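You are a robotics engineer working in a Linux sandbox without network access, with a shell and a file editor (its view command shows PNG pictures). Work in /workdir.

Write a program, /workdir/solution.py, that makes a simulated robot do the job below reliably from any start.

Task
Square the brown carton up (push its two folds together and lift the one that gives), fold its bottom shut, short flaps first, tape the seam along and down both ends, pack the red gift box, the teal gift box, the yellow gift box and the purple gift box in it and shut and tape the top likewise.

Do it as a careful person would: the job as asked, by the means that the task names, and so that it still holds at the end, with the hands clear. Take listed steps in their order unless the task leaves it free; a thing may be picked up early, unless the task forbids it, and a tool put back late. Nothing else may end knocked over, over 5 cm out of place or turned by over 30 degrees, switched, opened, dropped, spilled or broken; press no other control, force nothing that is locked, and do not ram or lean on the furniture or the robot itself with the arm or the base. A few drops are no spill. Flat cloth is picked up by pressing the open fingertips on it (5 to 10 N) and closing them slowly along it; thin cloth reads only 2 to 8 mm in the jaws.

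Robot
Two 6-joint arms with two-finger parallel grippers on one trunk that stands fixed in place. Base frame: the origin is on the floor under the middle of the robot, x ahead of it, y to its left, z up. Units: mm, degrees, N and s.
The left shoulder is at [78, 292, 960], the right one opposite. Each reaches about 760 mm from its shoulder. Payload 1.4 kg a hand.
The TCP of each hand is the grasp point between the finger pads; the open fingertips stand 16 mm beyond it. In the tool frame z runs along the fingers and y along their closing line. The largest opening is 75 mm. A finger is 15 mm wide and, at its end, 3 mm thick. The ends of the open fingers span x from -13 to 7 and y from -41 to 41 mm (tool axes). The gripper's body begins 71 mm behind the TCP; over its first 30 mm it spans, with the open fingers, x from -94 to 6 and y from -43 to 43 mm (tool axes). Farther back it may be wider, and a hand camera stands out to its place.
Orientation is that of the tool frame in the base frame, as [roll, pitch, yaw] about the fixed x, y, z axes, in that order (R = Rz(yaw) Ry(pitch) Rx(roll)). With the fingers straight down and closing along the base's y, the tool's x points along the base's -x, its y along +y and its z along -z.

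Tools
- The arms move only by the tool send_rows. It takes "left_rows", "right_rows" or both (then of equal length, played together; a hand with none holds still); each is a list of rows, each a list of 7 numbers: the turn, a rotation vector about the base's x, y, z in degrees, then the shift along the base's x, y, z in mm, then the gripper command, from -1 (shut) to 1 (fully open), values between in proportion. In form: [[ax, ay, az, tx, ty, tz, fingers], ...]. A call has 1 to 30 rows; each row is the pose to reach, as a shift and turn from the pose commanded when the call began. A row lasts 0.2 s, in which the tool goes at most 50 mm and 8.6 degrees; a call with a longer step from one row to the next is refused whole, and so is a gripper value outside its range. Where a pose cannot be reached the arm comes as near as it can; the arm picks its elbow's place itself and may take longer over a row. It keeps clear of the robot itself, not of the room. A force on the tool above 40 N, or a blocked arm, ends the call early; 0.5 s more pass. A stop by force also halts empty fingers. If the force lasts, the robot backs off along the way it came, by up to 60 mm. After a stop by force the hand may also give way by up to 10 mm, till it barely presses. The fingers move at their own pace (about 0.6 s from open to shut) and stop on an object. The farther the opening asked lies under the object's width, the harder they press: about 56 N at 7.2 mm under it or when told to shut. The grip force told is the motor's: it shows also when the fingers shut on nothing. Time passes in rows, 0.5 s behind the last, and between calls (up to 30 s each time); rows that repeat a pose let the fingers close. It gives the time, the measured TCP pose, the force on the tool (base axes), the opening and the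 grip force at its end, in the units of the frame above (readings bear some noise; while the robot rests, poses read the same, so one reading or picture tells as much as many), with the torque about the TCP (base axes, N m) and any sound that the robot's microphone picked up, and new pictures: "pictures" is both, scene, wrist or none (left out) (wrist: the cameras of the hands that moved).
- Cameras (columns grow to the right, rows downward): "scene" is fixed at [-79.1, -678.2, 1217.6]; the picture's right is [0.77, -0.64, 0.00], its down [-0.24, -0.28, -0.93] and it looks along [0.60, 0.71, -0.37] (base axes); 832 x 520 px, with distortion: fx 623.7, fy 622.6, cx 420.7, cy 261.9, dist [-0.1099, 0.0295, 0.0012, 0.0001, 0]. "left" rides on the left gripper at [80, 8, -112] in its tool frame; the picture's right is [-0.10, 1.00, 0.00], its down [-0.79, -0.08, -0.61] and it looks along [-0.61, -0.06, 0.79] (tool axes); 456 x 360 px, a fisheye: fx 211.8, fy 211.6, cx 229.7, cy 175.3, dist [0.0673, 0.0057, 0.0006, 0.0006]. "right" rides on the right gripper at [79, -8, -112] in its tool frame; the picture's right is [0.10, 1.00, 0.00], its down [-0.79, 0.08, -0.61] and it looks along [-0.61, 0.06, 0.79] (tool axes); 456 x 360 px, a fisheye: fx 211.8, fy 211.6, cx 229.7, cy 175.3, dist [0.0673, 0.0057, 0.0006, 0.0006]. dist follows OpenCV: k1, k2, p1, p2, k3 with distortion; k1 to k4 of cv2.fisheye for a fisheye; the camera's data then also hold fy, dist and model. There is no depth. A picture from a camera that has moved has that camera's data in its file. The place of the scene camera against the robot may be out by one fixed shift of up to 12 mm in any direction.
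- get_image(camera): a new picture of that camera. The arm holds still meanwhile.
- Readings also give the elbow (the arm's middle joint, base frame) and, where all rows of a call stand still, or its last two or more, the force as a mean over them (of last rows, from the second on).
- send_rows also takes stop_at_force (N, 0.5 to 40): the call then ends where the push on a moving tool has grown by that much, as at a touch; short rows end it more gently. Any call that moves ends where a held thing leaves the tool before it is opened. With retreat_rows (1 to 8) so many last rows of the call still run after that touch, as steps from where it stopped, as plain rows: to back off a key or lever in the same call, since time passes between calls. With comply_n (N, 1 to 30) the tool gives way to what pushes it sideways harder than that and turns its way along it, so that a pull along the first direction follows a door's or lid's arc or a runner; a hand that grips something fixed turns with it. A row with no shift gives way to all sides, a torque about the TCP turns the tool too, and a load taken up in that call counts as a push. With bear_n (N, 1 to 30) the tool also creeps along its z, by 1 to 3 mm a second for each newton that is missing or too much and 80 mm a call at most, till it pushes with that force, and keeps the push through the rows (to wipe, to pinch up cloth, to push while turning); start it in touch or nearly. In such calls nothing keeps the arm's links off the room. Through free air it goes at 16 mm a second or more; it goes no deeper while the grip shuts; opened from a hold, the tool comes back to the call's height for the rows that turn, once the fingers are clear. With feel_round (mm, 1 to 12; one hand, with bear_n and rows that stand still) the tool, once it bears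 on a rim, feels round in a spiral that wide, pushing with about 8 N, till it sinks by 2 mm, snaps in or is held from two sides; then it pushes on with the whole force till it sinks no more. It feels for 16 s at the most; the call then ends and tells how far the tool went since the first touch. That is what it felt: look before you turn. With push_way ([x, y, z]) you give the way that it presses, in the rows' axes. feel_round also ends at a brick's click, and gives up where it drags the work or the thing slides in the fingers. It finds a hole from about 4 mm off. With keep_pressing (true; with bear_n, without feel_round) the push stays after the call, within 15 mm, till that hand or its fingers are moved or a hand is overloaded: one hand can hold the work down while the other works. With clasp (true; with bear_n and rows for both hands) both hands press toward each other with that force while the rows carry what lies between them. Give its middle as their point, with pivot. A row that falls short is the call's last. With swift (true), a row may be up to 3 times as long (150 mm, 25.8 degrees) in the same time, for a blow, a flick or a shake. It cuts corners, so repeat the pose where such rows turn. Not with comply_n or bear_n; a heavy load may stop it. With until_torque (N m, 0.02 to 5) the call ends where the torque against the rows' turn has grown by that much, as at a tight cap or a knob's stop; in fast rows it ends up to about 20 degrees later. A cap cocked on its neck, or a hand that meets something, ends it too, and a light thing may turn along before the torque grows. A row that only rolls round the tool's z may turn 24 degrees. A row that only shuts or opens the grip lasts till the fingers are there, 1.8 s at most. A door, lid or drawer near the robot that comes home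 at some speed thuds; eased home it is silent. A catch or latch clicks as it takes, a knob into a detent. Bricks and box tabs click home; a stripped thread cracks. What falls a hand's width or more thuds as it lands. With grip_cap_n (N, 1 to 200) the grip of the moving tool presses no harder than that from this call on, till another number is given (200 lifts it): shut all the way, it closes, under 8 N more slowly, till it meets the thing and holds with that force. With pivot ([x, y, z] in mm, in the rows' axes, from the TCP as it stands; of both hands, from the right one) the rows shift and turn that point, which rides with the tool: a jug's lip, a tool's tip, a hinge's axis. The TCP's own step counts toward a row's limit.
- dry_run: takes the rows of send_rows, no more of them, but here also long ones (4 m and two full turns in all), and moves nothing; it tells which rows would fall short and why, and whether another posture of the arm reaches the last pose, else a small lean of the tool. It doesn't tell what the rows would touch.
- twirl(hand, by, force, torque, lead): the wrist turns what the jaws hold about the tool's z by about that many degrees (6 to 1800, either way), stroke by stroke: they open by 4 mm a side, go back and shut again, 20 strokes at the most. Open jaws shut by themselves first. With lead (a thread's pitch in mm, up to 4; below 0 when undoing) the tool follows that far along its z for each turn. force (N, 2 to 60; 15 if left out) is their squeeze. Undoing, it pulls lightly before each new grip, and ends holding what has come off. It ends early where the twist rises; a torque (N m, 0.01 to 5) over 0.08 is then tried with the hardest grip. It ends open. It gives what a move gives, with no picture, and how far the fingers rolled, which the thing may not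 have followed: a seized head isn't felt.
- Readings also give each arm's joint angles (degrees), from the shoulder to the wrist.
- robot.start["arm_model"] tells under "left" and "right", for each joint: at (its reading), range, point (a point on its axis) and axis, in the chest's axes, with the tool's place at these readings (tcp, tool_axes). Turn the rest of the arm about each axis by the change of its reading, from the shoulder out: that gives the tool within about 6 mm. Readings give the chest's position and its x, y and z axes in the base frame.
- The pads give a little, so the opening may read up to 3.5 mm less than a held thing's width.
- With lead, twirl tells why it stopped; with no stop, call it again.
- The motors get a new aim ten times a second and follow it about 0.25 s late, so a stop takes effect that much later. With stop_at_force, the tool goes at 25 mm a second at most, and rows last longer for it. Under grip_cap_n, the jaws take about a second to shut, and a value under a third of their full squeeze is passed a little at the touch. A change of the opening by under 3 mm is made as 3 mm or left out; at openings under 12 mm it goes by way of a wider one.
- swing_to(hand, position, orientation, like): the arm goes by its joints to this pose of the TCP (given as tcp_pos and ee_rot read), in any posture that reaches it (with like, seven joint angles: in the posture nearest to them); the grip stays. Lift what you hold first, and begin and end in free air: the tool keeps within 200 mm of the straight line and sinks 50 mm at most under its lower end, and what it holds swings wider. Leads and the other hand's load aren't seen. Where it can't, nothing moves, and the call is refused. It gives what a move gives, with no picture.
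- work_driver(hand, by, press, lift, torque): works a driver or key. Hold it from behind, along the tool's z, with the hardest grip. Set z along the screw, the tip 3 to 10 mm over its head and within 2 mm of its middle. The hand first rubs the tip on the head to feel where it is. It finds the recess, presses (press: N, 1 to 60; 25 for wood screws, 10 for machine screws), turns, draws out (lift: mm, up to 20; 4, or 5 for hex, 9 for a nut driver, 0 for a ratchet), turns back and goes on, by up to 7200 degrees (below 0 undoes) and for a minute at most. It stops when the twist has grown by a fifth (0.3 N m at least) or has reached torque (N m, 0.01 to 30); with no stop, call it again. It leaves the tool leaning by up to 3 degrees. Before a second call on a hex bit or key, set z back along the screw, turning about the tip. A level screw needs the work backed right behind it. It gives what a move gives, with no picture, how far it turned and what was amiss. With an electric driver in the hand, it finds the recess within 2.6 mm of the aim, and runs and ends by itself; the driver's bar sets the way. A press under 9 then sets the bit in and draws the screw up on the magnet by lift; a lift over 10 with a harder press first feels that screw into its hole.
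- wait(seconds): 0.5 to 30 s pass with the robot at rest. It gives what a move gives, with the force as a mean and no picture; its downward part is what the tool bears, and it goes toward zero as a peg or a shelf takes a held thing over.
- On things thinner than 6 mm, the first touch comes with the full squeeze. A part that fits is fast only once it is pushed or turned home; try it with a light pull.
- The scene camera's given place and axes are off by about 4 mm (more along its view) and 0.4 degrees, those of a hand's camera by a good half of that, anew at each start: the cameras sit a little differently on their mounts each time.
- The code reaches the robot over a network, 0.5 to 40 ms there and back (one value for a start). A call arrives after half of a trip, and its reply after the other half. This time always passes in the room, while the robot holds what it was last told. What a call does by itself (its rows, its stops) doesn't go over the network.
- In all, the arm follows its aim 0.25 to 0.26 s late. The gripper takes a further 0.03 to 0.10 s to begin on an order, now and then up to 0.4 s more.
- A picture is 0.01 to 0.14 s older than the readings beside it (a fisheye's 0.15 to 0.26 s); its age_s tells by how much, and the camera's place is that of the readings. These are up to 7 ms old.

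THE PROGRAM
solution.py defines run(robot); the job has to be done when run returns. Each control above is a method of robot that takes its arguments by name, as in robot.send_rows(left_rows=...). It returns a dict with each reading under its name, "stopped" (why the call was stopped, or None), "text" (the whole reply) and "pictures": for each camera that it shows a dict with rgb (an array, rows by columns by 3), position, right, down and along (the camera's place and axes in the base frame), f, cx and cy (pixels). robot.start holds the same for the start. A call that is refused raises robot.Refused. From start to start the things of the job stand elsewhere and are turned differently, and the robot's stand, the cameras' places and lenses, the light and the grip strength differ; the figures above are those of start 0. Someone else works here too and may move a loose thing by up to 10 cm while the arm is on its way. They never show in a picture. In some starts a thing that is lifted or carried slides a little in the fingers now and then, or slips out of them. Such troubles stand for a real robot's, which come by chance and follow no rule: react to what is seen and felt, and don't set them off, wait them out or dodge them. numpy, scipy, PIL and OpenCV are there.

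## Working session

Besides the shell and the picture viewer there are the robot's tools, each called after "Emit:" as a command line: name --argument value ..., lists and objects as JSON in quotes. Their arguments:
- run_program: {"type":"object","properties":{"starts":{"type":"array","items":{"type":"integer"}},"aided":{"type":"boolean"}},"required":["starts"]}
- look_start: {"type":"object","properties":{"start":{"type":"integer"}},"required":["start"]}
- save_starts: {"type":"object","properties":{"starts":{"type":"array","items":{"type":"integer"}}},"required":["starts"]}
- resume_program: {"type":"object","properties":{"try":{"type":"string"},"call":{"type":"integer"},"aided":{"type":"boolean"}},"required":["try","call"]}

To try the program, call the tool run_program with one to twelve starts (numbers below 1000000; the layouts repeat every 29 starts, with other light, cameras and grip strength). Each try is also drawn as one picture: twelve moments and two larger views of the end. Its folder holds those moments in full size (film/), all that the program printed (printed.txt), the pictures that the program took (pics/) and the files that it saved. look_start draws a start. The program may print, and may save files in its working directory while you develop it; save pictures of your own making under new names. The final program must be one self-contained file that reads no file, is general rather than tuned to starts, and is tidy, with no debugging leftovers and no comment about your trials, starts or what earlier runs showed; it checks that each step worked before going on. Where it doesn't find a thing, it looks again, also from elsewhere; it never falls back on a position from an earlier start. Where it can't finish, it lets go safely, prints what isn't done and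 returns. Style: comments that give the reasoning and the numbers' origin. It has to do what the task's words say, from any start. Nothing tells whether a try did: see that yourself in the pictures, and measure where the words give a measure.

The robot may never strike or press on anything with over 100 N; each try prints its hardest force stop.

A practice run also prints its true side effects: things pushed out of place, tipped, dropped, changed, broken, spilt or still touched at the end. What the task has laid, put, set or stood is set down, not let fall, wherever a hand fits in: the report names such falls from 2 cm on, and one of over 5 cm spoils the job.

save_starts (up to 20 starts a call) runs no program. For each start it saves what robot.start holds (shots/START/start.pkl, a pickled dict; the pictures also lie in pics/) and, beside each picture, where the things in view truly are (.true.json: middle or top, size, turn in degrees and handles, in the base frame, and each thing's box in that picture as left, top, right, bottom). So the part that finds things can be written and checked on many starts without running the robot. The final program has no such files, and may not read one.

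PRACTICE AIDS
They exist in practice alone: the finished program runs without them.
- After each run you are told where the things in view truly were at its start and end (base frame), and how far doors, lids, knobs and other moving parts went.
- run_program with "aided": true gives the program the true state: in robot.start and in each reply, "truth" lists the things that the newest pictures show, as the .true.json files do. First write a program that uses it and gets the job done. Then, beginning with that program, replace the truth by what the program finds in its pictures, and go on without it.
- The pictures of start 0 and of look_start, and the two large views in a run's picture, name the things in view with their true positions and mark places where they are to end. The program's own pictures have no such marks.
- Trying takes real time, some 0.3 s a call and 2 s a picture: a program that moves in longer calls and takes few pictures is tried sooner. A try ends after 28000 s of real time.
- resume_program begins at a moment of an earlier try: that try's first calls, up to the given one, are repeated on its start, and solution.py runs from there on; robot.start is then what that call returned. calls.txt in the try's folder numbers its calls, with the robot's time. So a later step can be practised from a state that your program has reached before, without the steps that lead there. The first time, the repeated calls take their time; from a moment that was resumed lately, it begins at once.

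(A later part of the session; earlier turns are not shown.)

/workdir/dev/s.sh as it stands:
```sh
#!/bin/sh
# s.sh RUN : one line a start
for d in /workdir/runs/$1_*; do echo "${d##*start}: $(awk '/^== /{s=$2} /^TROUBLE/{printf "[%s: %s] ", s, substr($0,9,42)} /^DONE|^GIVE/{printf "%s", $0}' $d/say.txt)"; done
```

```bash
cd /workdir; ls; dev/s.sh 097 | cut -c1-220
```

```text
dev
pics
runs
shots
solution.py
src
start0
176: DONE
178: [tape: a move was cut short: right hand out of re] [tape: a move was cut short: right hand out of re] [tape: a move was cut short: stopped in row 13 (r] [tape: no free way for the hands] [tape: no free way for the h
179: DONE
181: DONE
182: DONE
183: [pack0: not where it was: red] DONE
184: DONE
187: DONE
188: DONE
190: DONE
193: DONE
194: DONE
```

```bash
cd /workdir; wc -l src/*; cat src/a_geometry.py src/b_motion.py
```

```text
   336 src/a_geometry.py
   288 src/b_motion.py
   140 src/c_things.py
   302 src/d_vision.py
   301 src/e_eyes.py
   999 src/f_steps.py
  2366 total
from collections import Counter, namedtuple
from functools import lru_cache, partial
from itertools import product

import cv2
import numpy as np
from scipy.optimize import least_squares  # DEV
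from scipy.spatial.transform import Rotation

# ---------------------------------------------------------------- geometry (mm, degrees, N)

X, Y, Z = np.eye(3)
ZERO = np.zeros(3)
TABLE = 740.0


class Trouble(Exception):
    """A step did not go as planned."""


def sind(a):
    return np.sin(np.radians(a))


def cosd(a):
    return np.cos(np.radians(a))


def norm(v):
    return np.linalg.norm(v, axis=-1)


def unit(v):
    v = np.asarray(v, float)
    return v / norm(v)[..., None]


def wrap(a, period=360):
    return (a + period / 2) % period - period / 2


def angle(a, b):
    return np.degrees(np.arccos(np.clip((unit(a) * unit(b)).sum(-1), -1, 1)))


def heading(v):
    return np.degrees(np.arctan2(v[1], v[0]))


def turn(rotvec):
    return Rotation.from_rotvec(rotvec, degrees=True).as_matrix()


def rotvec(R):
    return Rotation.from_matrix(R).as_rotvec(degrees=True)


def about(axis, a):
    """Turn about the base's axis number 0, 1 or 2; a may be an array."""
    i, j = (axis + 1) % 3, (axis + 2) % 3
    R = np.zeros(np.shape(a) + (3, 3))
    R[..., axis, axis] = 1
    R[..., i, i] = R[..., j, j] = cosd(a)
    R[..., j, i], R[..., i, j] = sind(a), -sind(a)
    return R


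def yawed(a):
    return about(2, a)


def frame(z, x):
    """The orientation with this z axis whose x axis comes nearest to x."""
    z = unit(z)
    x = unit(x - z * np.dot(x, z))
    return np.array([x, np.cross(z, x), z]).T


def between(a, b, f):
    return a + (b - a) * f


def ease(f):
    f = np.clip(f, 0, 1)
    return f * f * (3 - 2 * f)


def shortfall(value, want):
    return np.maximum(0, want - value) ** 2


def apart(p, yaw, q, other_yaw):
    """How much two places differ, with a degree counting as 3 mm."""
    return max(norm(p[:2] - q[:2]), 3 * abs(wrap(yaw - other_yaw)))


class Guess:
    """Numbers to be fitted to pictures, believed to lie within `spread` of where they start."""

    def __init__(self, value, spread):
        self.value, self.mean, self.spread = (np.array(v, float) for v in (value, value, spread))


class Block:
    """A cuboid, for keeping clear of things."""

    def __init__(self, centre, axes, size):
        self.centre, self.axes, self.half = np.array(centre, float), axes, np.array(size) / 2
        self.top = self.centre[2] + np.abs(axes[2]) @ self.half

    def distance(self, columns):
        centre, axes, half = (v.astype(columns.dtype) for v in (self.centre, self.axes, self.half))
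        d = np.abs(axes.T @ (columns - centre[:, None])) - half[:, None]
        return np.sqrt((np.maximum(d, 0) ** 2).sum(0)) + np.minimum(d.max(0), 0)


# ---------------------------------------------------------------- the arms' model

# Links and ranges as robot.start["arm_model"] gives them; its third joint is a dummy.
SIDE = {"left": -1, "right": 1}
OTHER = {"left": "right", "right": "left"}
LOW = np.array([-148, -88, 20, -88, 2, -118.0])  # the elbow is straight at 14
HIGH = np.array([173, 118, 175, 88, 178, 118.0])
UPPER_ARM, FOREARM, WRIST = np.array([0, 0, 264.0]), np.array([-60, 0, 245.0]), np.array([0.25, 0, 74.26])
HAND = np.array([44, 0, 166.0])  # from the last joint to the TCP
TIP = np.array([0, 0, 16.0])
DOWN = np.diag([-1.0, 1, -1])
ALOFT = 2000

# The motors are springs (N m per radian: their torque over their lag). Behind the motors, unseen by
# the readings, the gears give way (degrees per N m) and have play (degrees), as the cameras show.
STIFFNESS = np.array([80, 80, 80, 10, 10, 10.0])
GIVE = np.array([0.057, 0.057, 0.057, 0.4, 0.4, 0.4])
PLAY = np.array([0, 0, 0, 0.13, 0.16, 0])


@lru_cache
def hand_balls(h, opening):
    """The hand as balls (x, y, z, radius) in the tool frame, fingertips first.

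    The fingers are wedges with a hollow -x side that thicken from 3 to 25 mm; then come the
    gripper's plate, its motor, and the camera on its bracket."""
    balls = []
    for z, back, thick in ((13, -6, 3), (4, -12, 4), (-6, -19, 7), (-16, -27, 10), (-29, -37, 16), (-42, -50, 22), (-57, -78, 25)):
        r = max(thick / 2, 3)
        across = np.linspace(back, 6 - r, int((6 - r - back) / max(1.3 * r, 7)) + 1 + (z < 10))
        balls += [(x, s * (opening + thick) / 2, z, r) for x in across for s in (-1, 1)]
    balls += [(x, y, -78, 11) for x in (-84, -64, -44, -24, -4) for y in (-34, 0, 34)] + [(-82, 0, -96, 14)]
    balls += [(-44, 0, z, 31) for z in (-108, -137, -166)]
    balls += [(5, 0, -130, 12), (30, 0, -135, 12), (55, 0, -135, 12), (86, -8 * SIDE[h], -120, 20)]
    return np.array(balls, float)


TIPS, FINGERS = 12, len(hand_balls("left", 0)) - 23  # balls of the last 25 mm, and of the whole fingers


def clearance(balls, blocks, enough=60.0):
    """Least distance of each set of balls from the blocks, up to `enough`."""
    flat = balls.reshape(-1, 4).T.astype(np.float32)
    least = np.full(flat.shape[1], enough, np.float32)
    for block in blocks:
        close = np.flatnonzero(flat[2] - flat[3] < block.top + enough)
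        least[close] = np.minimum(least[close], block.distance(flat[:3, close]) - flat[3, close])
    return least.reshape(balls.shape[:-1]).min(-1).astype(float)


def dots(points):
    """Points as balls of no size."""
    return np.concatenate([points, np.zeros(points.shape[:-1] + (1,))], -1)


def floor_room(points, blocks):
    """Least distance of each set of points on the table from the blocks, of which even a thin board counts as a wall."""
    return clearance(dots(points), [Block(b.centre, b.axes, 2 * b.half + 200 * (b.axes[2, 2] > 0.99) * Z) for b in blocks])


def gap(a, b):
    """Least distance between two bodies; the thin fingertips are left out."""
    if a.ndim > b.ndim and a.size > 40000:  # in parts, to save memory
        return np.concatenate([gap(part, b) for part in np.array_split(a, 2)])
    a, b = (v[..., v.reshape(-1, *v.shape[-2:])[0, :, 3] >= 5, :] for v in (a, b))
    a, b = ((v - [400, 0, 950, 0]).astype(np.float32) for v in (a, b))
    square = a[..., :3] @ np.swapaxes(-2 * b[..., :3], -1, -2)
    square += (a[..., :, None, :3] ** 2).sum(-1) + 1
    square += (b[..., None, :, :3] ** 2).sum(-1)
    return ((np.sqrt(square) - a[..., :, None, 3]).min(-2) - b[..., 3]).min(-1).astype(float)


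def spread_orientations():
    """Tool orientations 5 degrees apart in direction (down to slightly up) and 12 in roll."""
    k = np.arange(900) + 0.5
    z, a = k / 720 - 1, k * 137.508
    directions = np.c_[np.sqrt(1 - z * z) * cosd(a), np.sqrt(1 - z * z) * sind(a), z]
    return np.concatenate([frame(d, np.array([-1, 0, -1.01])) @ yawed(np.arange(0, 360, 12)) for d in directions])


ORIENTATIONS = spread_orientations()
JITTER = turn(np.random.default_rng(0).normal(0, 3.5, (200, 3)) * (np.arange(200) > 0)[:, None])

# A place on a planned path: where the tool point is, how the hand has turned since the path's
# start, and the blocks to keep clear of there: all of the hand, and all but its fingers.
Stop = namedtuple("Stop", "at turn blocks near opening", defaults=(np.eye(3), (), (), 0))
Choice = namedtuple("Choice", "R cost room balls variant")


class Arm:
    """An arm's kinematics. `mounting` is its shoulder's shift, and its tilt about x and y."""

    def __init__(self, hand, tilt=0.0):
        self.hand, self.side = hand, SIDE[hand]
        self.mounting = Guess([0, 0, 0, 0, tilt], [4, 4, 5, 0.5, 0.6])
        self.offset = Guess(np.zeros(6), [0.8, 0.8, 0.8, 3.5, 1.5, 3.5])  # true joint angles minus readings

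    def shoulder(self):
        """Its place and axes. A shift makes up for the wrist's offset: the TCP is never read far wrong."""
        *shift, roll, pitch = self.mounting.value
        return np.array([60 + 4.4 * self.offset.value[3], -300.0 * self.side, 960]) + shift, about(0, roll) @ about(1, pitch)

    def chain(self, q):
        """For joint angles (..., 6): points on the joints, their axes, the TCP and its orientation."""
        s, (origin, tilt) = self.side, self.shoulder()
        base = tilt @ yawed(s * q[..., 0])
        upper, fore, wrist = (base @ about(1, q[..., 1:k].sum(-1)) for k in (2, 3, 4))
        R = wrist @ about(0, s * (q[..., 4] - 90)) @ yawed(s * q[..., 5])
        links = [0 * base[..., 0], 20.26 * base[..., 0], upper @ UPPER_ARM, fore @ FOREARM, wrist @ WRIST, 0 * base[..., 0]]
        points = origin + np.cumsum(np.stack(links, -2), -2)
        axes = np.stack([s * base[..., 2]] + [base[..., 1]] * 3 + [s * wrist[..., 0], s * R[..., 2]], -2)
        return points, axes, points[..., 5, :] + R @ HAND, R

    def forward(self, q):
        return self.chain(q)[2:]

    def inverse(self, p, R):
        """Joint angles for TCP poses, and how far they stay from the limits (below 0: out of reach)."""
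        s, (origin, tilt) = self.side, self.shoulder()
        c = (p - R @ HAND - origin) @ tilt
        swing = np.degrees(np.arctan2(c[..., 1], c[..., 0]))
        M = yawed(-swing) @ tilt.T @ R
        pitch = wrap(np.degrees(np.arctan2(M[..., 0, 2], M[..., 2, 2])) - 110) + 110
        w = about(1, pitch) @ WRIST
        out, up = np.hypot(c[..., 0], c[..., 1]) - 20.26 - w[..., 0], c[..., 2] - w[..., 2]
        a, b, d = norm(UPPER_ARM), norm(FOREARM), np.hypot(out, up)
        bend = np.arccos(np.clip((d * d - a * a - b * b) / (2 * a * b), -1, 1))
        lift = np.degrees(np.arctan2(out, up) - np.arctan2(b * np.sin(bend), a + b * np.cos(bend)))
        elbow = np.degrees(bend + np.arctan2(-FOREARM[0], FOREARM[2]))
        lean = -np.degrees(np.arcsin(np.clip(M[..., 1, 2], -1, 1)))
        roll = np.degrees(np.arctan2(M[..., 1, 0], M[..., 1, 1]))
        q = np.stack([s * swing, lift, elbow, pitch - lift - elbow, 90 + s * lean, s * roll], -1)
        read = q - self.offset.value
        return q, np.minimum(np.minimum(read - LOW, HIGH - read).min(-1), (a + b - d) / 2)

    def jacobian(self, q, point):
        """Motion of a tool point (m) and turn of the tool per radian of each joint, one joint a row."""
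        points, axes, p, R = self.chain(q)
        return np.hstack([np.cross(axes, p + R @ point - points) / 1000, axes])

    def beyond(self, q, torque=0):
        """How far the joints stand beyond their readings while the motors add this torque."""
        points, axes, p, R = self.chain(q)
        weights = ((2, (points[1] + points[2]) / 2, 11.8), (3, (points[2] + points[3]) / 2, 9.8), (5, points[4], 4.9), (6, p + R @ [-35, 0, -110], 7.8))
        load = sum(np.cross(axes, points - centre)[:, 2] * weight / 1000 * (np.arange(6) < k) for k, centre, weight in weights) - torque
        return self.offset.value + GIVE * load + PLAY * np.tanh(load / 0.03)

    def balls(self, q, opening=0, held=()):
        """Hand, held thing and arm as balls (..., n, 4) in the base frame."""
        points, axes, p, R = self.chain(q)
        hand = np.vstack([hand_balls(self.hand, opening), *held])
        _, root, elbow, wrist, last, _ = np.moveaxis(points, -2, 0)
        motor = self.side * axes[..., 4, :]
        housing = elbow + 0.09 * (wrist - elbow) + 0.175 * np.cross(wrist - elbow, axes[..., 1, :])  # the forearm sets out from beside the elbow
        arm = [last - 72 * motor, last - 40 * motor, (last + wrist) / 2]
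        arm += [between(wrist, housing, f) for f in np.arange(6) / 5] + [between(elbow, root, f) for f in (0, 0.25, 0.5)]
        centres = np.concatenate([p[..., None, :] + hand[:, :3] @ np.swapaxes(R, -1, -2), np.stack(arm, -2)], -2)
        radii = np.r_[hand[:, 3], 35, 33, 46, 52, 39, 39, 39, 39, 80, 62, 38, 38]  # the room that dry_run asks for between the arms
        return np.concatenate([centres, np.broadcast_to(radii[:, None], centres.shape[:-1] + (1,))], -1)

    def body(self, q, opening=0, held=()):
        """The balls twice: where they are, and where the robot, which keeps its arms apart, believes them to be.

        The second set is put ALOFT, where it can meet only the other arm's."""
        believed = TOLD[self.hand].balls(q - self.offset.value, opening)
        return np.concatenate([self.balls(q, opening, held), believed + [0, 0, ALOFT, 0]], -2)

    def rank(self, stops, prefer, among=ORIENTATIONS, point=TIP, opening=0, want=12, other=None, keep=800):
        """Orientations for a path, best first: liked by prefer, well in reach and clear of things."""
        cost = prefer(among)
        among, cost = among[cost < cost.min() + 200], cost[cost < cost.min() + 200]
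        solved = [self.inverse(s.at - s.turn @ among @ point, s.turn @ among) for s in stops]
        margin = np.min([m for _, m in solved], 0)
        cost = cost + shortfall(margin, 16) / 15 + 5 * shortfall(margin, 7)
        best = np.argsort(cost)[:keep]
        balls = np.stack([self.body(q[best], s.opening or opening) for s, (q, _) in zip(stops, solved)], 1)
        room = np.min([np.minimum(clearance(balls[:, k, TIPS:], s.blocks), clearance(balls[:, k, FINGERS:], s.near))
                       for k, s in enumerate(stops)], 0)
        if other is not None:
            room = np.minimum(room, gap(balls, other).min(1) - 12)
        cost = cost[best] + shortfall(room, want) / 8
        order = np.argsort(cost)
        if WHY[0]: why(self, stops, among[best][order][0], point, opening, cost[order[0]])  # DEV
        return Choice(among[best][order], cost[order], np.minimum(room, margin[best] - 4)[order], balls[order], np.zeros(len(order)))

    def choose(self, stops, prefer, **options):
        """The best orientation, sought more finely, and its room."""
        rough = self.rank(stops, prefer, **options)
        fine = self.rank(stops, prefer, **dict(options, among=JITTER @ rough.R[0]))
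        note('choose', self.hand, fine.cost[0], fine.room[0], fine.R[0].T[[0, 2]].round(2).tolist())  # DEV
        return fine.R[0], fine.room[0]


TOLD = {h: Arm(h) for h in SIDE}  # the arms as the robot itself reckons them


def merged(rankings):
    """One ranking from {variant of the path: its ranking}."""
    fields = [np.concatenate(f) for f in zip(*(r._replace(variant=r.variant + v) for v, r in rankings.items()))]
    order = np.argsort(fields[1])
    return Choice(*(f[order] for f in fields))


def choose_both(left, right, want=28):
    """From two rankings over paths played together, the best pair that keeps the arms apart."""
    best, tried = (np.inf,), []
    for j, cost in enumerate(right.cost):
        count = np.searchsorted(left.cost, min(best[0] - cost, left.cost[0] + 60))
        if not count or len(tried) == 25:
            break
        if all(right.variant[j] != right.variant[k] or norm(rotvec(right.R[j] @ right.R[k].T)) > 11 for k in tried):
            tried.append(j)
            apart = gap(left.balls[:count], right.balls[j]).min(1)
            total = left.cost[:count] + cost + shortfall(apart, want) / 8
< truncated lines 338-350 >
...re weight", defaults=(ZERO, 0.0))
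NOTHING = Held(0, np.zeros((0, 4)))
PLATE = Block((50, 0, 865), np.eye(3), (250, 870, 90))  # it carries the arms
ROOM = [Block((700, 0, TABLE - 100), np.eye(3), (1000, 3000, 200)), PLATE,
        Block((400, 530, 1000), np.eye(3), (2000, 200, 2000))]  # the room's left wall
MAX_LAG = (84, 16.5)  # a hand that trails its aim by over 100 mm or 20 degrees counts as blocked


def together(moments):
    """[{hand: way}, ...] -> {hand: [way, ...]}"""
    return {h: [m[h] for m in moments] for h in moments[0]}


class Arms:
    """Moves the hands in true coordinates.

    The joints are springs, so a push is made by aiming each joint beyond its place by torque over
    stiffness. What friction and sag leave over is learnt from the readings as the move goes on."""

    def __init__(self, robot):
        self.robot, self.reply = robot, robot.start
        self.model = {h: Arm(h, tilt=-1.2) for h in SIDE}
        self.nudge = {h: ZERO for h in SIDE}  # true place minus the model's, from a close look in this posture
        self.opening = {h: self.reply[h + "_opening"] for h in SIDE}
        self.heard = ""
        self.sent, self.way, self.learnt, self.held = {}, {}, {}, dict.fromkeys(SIDE, NOTHING)
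        for h in SIDE:
            self.take_stock(h)

    def __getitem__(self, h):
        return self.model[h]

    def reading(self, h):
        R = Rotation.from_euler("xyz", self.reply[h + "_ee_rot"], degrees=True).as_matrix()
        return TOLD[h].inverse(np.array(self.reply[h + "_tcp_pos"]), R)[0]

    def joints(self, h):
        read, way = self.reading(h), self.way[h]
        q = read + self[h].beyond(read, self.torque(h, read, way.point, way.force))
        q[0] -= 0.15 * np.tanh((self.sent[h][0] - read[0]) / 0.2)  # no weight takes up the first joint's play
        return q

    def pose(self, h):
        p, R = self[h].forward(self.joints(h))
        return p + self.nudge[h], R

    def at(self, h):
        p, R = self.pose(h)
        return p + R @ self.way[h].point

    def width(self, h):
        return self.reply[h + "_opening"]

    def body(self, h, q=None, opening=None):
        return self[h].body(self.joints(h) if q is None else q, self.width(h) if opening is None else opening, [self.held[h].balls])

    def solve(self, h, way):
        return self[h].inverse(way.at - way.R @ way.point - self.nudge[h], way.R)

    def take_stock(self, h):
        self.sent[h], self.learnt[h], self.way[h] = self.reading(h), np.zeros(6), Way(ZERO, DOWN)
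        self.way[h] = Way(*self.pose(h), point=ZERO)

    def torque(self, h, q, point, force):
        held = self.held[h]
        return self[h].jacobian(q, point)[:, :3] @ force + self[h].jacobian(q, held.centre)[:, 2] * held.weight

    def push(self, h):
        """The force with which the tool point presses, from the joints' lag, weighted by their friction."""
        q, point = self.joints(h), self.way[h].point
        torque = np.radians(self.sent[h] - self.reading(h)) * STIFFNESS - self.torque(h, q, point, ZERO)
        return np.linalg.lstsq(self[h].jacobian(q, point)[:, :3] / STIFFNESS[:, None], torque / STIFFNESS, rcond=None)[0]

    def command(self, h, way):
        q, margin = self.solve(h, way)
        if margin < -8:
            raise Trouble(f"a place is out of the {h} hand's reach")
        torque = self.torque(h, q, way.point, way.force)
        lag = np.degrees(torque / STIFFNESS) + self.learnt[h]
        twist = np.radians(lag) @ self[h].jacobian(q, ZERO)
        lag /= max(1, norm(twist[:3]) * 1000 / MAX_LAG[0], np.degrees(norm(twist[3:])) / MAX_LAG[1])
        return np.clip(q - self[h].beyond(q, torque) + lag, LOW + 1, HIGH - 1)

    def take(self, reply):
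        self.reply = reply
        self.heard += str(reply.get("heard", ""))
        self.log()  # DEV

    def listen(self):
        """The sounds since this was last asked."""
        heard, self.heard = self.heard, ""
        return heard

    def lost(self, h):
        return self.width(h) < 0.6 * self.held[h].width - 1

    def play(self, tracks, **options):
        """Send {hand: rows of six joint angles and the opening}."""
        for first in range(0, max(map(len, tracks.values())), 30):
            rows = {}
            for h, track in tracks.items():
                part = track[first:first + 30]
                (p0, R0), (p, R) = TOLD[h].forward(self.sent[h]), TOLD[h].forward(part[:, :6])
                rows[h + "_rows"] = np.c_[rotvec(R @ R0.T), p - p0, np.clip(part[:, 6] / 37.5 - 1, -1, 1)].tolist()
                self.sent[h], self.opening[h] = part[-1, :6], part[-1, 6]
            self.take(self.robot.send_rows(**rows, pictures="none", **options))
            reason = self.reply["stopped"] or next((key for key in self.reply if "out of reach" in key), None)
            if reason:
                note('CUT', reason, self.reply.get(reason))  # DEV
                self.regain()
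                raise Trouble(f"a move was cut short: {reason}")
            if any(map(self.lost, SIDE)):
                raise Trouble("a thing has slipped out of the fingers")

    def regain(self):
        """Rows count from the robot's own aim, which a stop changes; swing_to sets it to a known one."""
        for h in SIDE:
            self.take_stock(h)
        for h in SIDE:
            p, R = TOLD[h].forward(self.sent[h])
            try:
                self.take(self.robot.swing_to(hand=h, position=p.tolist(), like=np.insert(self.sent[h], 2, 0).tolist(),
                                              orientation=Rotation.from_matrix(R).as_euler("xyz", degrees=True).tolist()))
            except self.robot.Refused:
                continue

    def rows_between(self, h, a, b, pace):
        (p0, R0), (p1, R1) = TOLD[h].forward(a), TOLD[h].forward(b)
        return int(max(norm(p1 - p0) / pace, norm(rotvec(R1 @ R0.T)) / min(pace / 2, 6.5), np.abs(b - a).max() / 9)) + 1

    def go(self, paths, pace=15, learn=0.0, free=None, slack=14, dwell=1, **options):
        """Straight moves through {hand: way or list of ways}, `pace` mm a row.

        Afterwards the share `learn` of the miss is added to later aims, except along free[hand],
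        the direction in which the thing touched sets the place. Friction alone leaves some 5 mm:
        a miss of over `slack` means that something is in the way."""
        paths = {h: [w] if isinstance(w, Way) else w for h, w in paths.items()}
        tracks = {h: [] for h in paths}
        last = {h: self.sent[h] for h in paths}
        for goals in zip(*paths.values()):
            goals = dict(zip(paths, goals))
            count = max(self.rows_between(h, last[h], self.command(h, w), pace) for h, w in goals.items())
            for h, b in goals.items():
                a = self.way[h]
                a = a._replace(at=a.at + a.R @ (b.point - a.point), point=b.point)
                jump, spin = last[h] - self.command(h, a), rotvec(b.R @ a.R.T)
                if b.opening is not None:
                    self.opening[h] = b.opening
                for f in np.arange(1, count + 1) / count:
                    way = b._replace(at=a.at + f * (b.at - a.at), R=turn(f * spin) @ a.R, force=a.force + f * (b.force - a.force))
                    last[h] = self.command(h, way) + (1 - f) * jump
                    tracks[h].append([*last[h], self.opening[h]])
                self.way[h] = b
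        self.play({h: np.array(t + t[-1:] * dwell) for h, t in tracks.items()}, **options)
        for h in paths if learn else ():
            way, normal = self.way[h], (free or {}).get(h, ZERO)
            miss = way.at - self.at(h)
            miss = miss - normal * (miss @ normal)
            ahead = unit(way.force + 1e-9) * min(0, miss @ unit(way.force + 1e-9)) * way.force.any()  # what is pushed gave way early
            missed(h, norm(miss - ahead), slack)  # DEV
            if norm(miss - ahead) > slack:
                raise Trouble(f"something is in the {h} hand's way")
            miss = np.r_[miss / 1000, np.radians(rotvec(way.R @ self.pose(h)[1].T))]
            step = np.linalg.solve(self[h].jacobian(self.joints(h), way.point).T, miss)
            self.learnt[h] = np.clip(self.learnt[h] + learn * np.degrees(step), -9, 9)

    def settle(self, paths, within=2.0, **options):
        """Go, and correct until the hands are where they should be."""
        for _ in range(3):
            self.go(paths, learn=0.85, **options)
            paths = {h: self.way[h] for h in paths}
            if max(norm(w.at - self.at(h)) for h, w in paths.items()) < within:
                break

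    def grip(self, ways, widths, force):
        """Shut the jaws, and make sure that what they have is as thick as it should be."""
        self.go({h: w._replace(opening=0) for h, w in ways.items()}, dwell=9, grip_cap_n=force)
        note('grip', [self.width(h) for h in ways])  # DEV
        if not all(widths[0] < self.width(h) < widths[1] for h in ways):
            raise Trouble("a grip has missed")

    def back_off(self, h, blocks, most):
        """Draw a hand away from what it touches, by the way that leaves it the most room."""
        way, other = self.way[h], self.body(OTHER[h])

        def room(goal):
            q, margins = zip(*(self.solve(h, way._replace(at=between(way.at, goal, f))) for f in (0.3, 0.6, 1)))
            balls = self.body(h, np.array(q))
            return clearance(balls, blocks).sum() - shortfall(gap(balls, other), 30).sum() / 5 - 10 * shortfall(min(margins), 2)

        directions = [unit(between(Z, aside, f) + 1e-6) for aside in (-way.R[:, 2], -SIDE[h] * Y) for f in (0, 0.5, 1)]
        self.go({h: way._replace(at=max((way.at + d * most * f for f in (0.2, 0.6, 1) for d in directions), key=room))}, pace=10)

    def rise(self, blocks):
        """Lift both hands together till they are clear of the blocks: straight up, or by the shoulder where the arm can't do that."""
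        paths = {h: [self.way[h]] for h in SIDE}
        for _ in range(8):
            joints = {h: self.solve(h, path[-1])[0] for h, path in paths.items()}
            if min(clearance(self.body(h, q), blocks) for h, q in joints.items()) > 15:
                break
            for h, path in paths.items():
                way = path[-1]._replace(at=path[-1].at + 22 * Z)
                p, R = self[h].forward(joints[h] - [0, 3, 0, 0, 0, 0])
                path.append(way if self.solve(h, way)[1] > 4 else Way(p + self.nudge[h], R, point=ZERO))
        self.go(paths, pace=12)

    def relax(self, *hands):
        for h in hands or SIDE:
            self.learnt[h] = np.zeros(6)

    def wait(self, seconds):
        self.take(self.robot.wait(seconds=seconds))

    def route(self, h, a, b, opening, blocks, other):
        """A path in joint space by two random via points: (cost, least room, its joints)."""
        rng, f = np.random.default_rng(0), np.linspace(0, 1, 9)[1:, None]

        def judge(vias):
            knots = np.concatenate([np.broadcast_to(a, vias[:, :1].shape), vias, np.broadcast_to(b, vias[:, :1].shape)], 1)
            q = (knots[:, :-1, None] + f * np.diff(knots, axis=1)[:, :, None]).reshape(len(vias), -1, 6)
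            balls = self.body(h, q, opening)
            room = np.minimum(clearance(balls, blocks), gap(balls, other) - 10)
            stride = np.abs(np.diff(knots, axis=1) * [1, 1, 1, 0.6, 0.6, 0.5]).max(-1)
            cost = ((shortfall(room, 30) / 60 + shortfall(room, 8) + 1) * np.repeat(stride + 3, 8, 1)).sum(1)
            k = cost.argmin()
            return cost[k], room[k].min(), vias[k], knots[k], room[k]

        straight = a + np.outer([1 / 3, 2 / 3], b - a)
        raised = [np.array([a, b]) + [0, -lift, 0, 0, 0, 0] for lift in (6, 12, 20, 30)]
        best = judge(straight[None])
        if best[1] < 25:
            best = judge(np.clip([straight, *raised], LOW + 4, HIGH - 4))
            for spread in (16, 12, 8, 6, 4, 25, 12, 6):
                if spread == 25 and best[1] > 8:
                    break
                noise = rng.normal(0, spread, (40, 2, 6)) * (np.arange(40) > 0)[:, None, None]
                best = judge(np.clip(best[2] + noise, LOW + 4, HIGH - 4))
        return best[0], best[1] - min(max(best[4][-1], 0), self.room(h, a, opening, blocks, other), 6), best[3]

    def room(self, h, q, opening, blocks, other):
        balls = self.body(h, q, opening)
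        return min(clearance(balls, blocks), gap(balls, other) - 10)

    def travel(self, goals, blocks, pace=42):
        """Free moves to {hand: way} that keep clear of the blocks and of the other arm."""
        self.relax(*goals)
        self.nudge.update(dict.fromkeys(goals, ZERO))
        start = {h: self.joints(h) for h in SIDE}
        end = {h: np.clip(self.solve(h, w)[0], LOW + 2, HIGH - 2) for h, w in goals.items()}
        wide = {h: self.width(h) if w.opening is None else w.opening for h, w in goals.items()}
        plans = []
        for order in {tuple(goals), tuple(goals)[::-1]} if len(goals) > 1 else [tuple(goals)]:
            now, plan = dict(start), {}
            for h in order:
                plan[h] = self.route(h, start[h], end[h], wide[h], blocks, self.body(OTHER[h], now[OTHER[h]]))
                now[h] = end[h]
            plans.append(plan)
        plan = min(plans, key=lambda p: (sum(r[0] for r in p.values()), tuple(p)))
        note('travel', {h: (round(r[0]), round(r[1])) for h, r in plan.items()})  # DEV
        if min(r[1] for r in plan.values()) < -4:
            raise Trouble("no free way for the hands")
        tracks = {}
        for h, (_, _, knots) in plan.items():
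            self.way[h] = goals[h]
            knots = [self.sent[h]] + [self.command(h, Way(*self[h].forward(q), point=ZERO)) for q in (*knots[1:3], end[h])]
            legs = [np.linspace(a, b, self.rows_along(h, a, b, pace) + 1)[1:] for a, b in zip(knots, knots[1:])]
            opening = self.opening[h] if goals[h].opening is None else goals[h].opening
            tracks[h] = np.vstack(knots[:1] * (3 if opening < self.opening[h] - 5 else 0) + legs + [knots[-1]])  # jaws shut before they set off
            tracks[h] = np.c_[tracks[h], np.full(len(tracks[h]), opening)]
        if len(tracks) == 2:  # both at once where that keeps them apart too
            count = max(map(len, tracks.values()))
            both = {h: t[np.minimum(np.arange(count), len(t) - 1)] for h, t in tracks.items()}
            apart = gap(*(self.body(h, t[:, :6] + self[h].offset.value, wide[h]) for h, t in both.items()))
            if apart.min() > min(40, apart[0] - 1, apart[-1] - 1):
                return self.play(both)
        for h, track in tracks.items():
            self.play({h: track})

    def rows_along(self, h, a, b, pace):
        p, R = TOLD[h].forward(np.linspace(a, b, 9))
        spin = norm(rotvec(R[1:] @ np.swapaxes(R[:-1], 1, 2))).max()
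        return int(8 * max(norm(np.diff(p, axis=0)).max() / pace, spin / min(pace / 4, 8))) + 1
```

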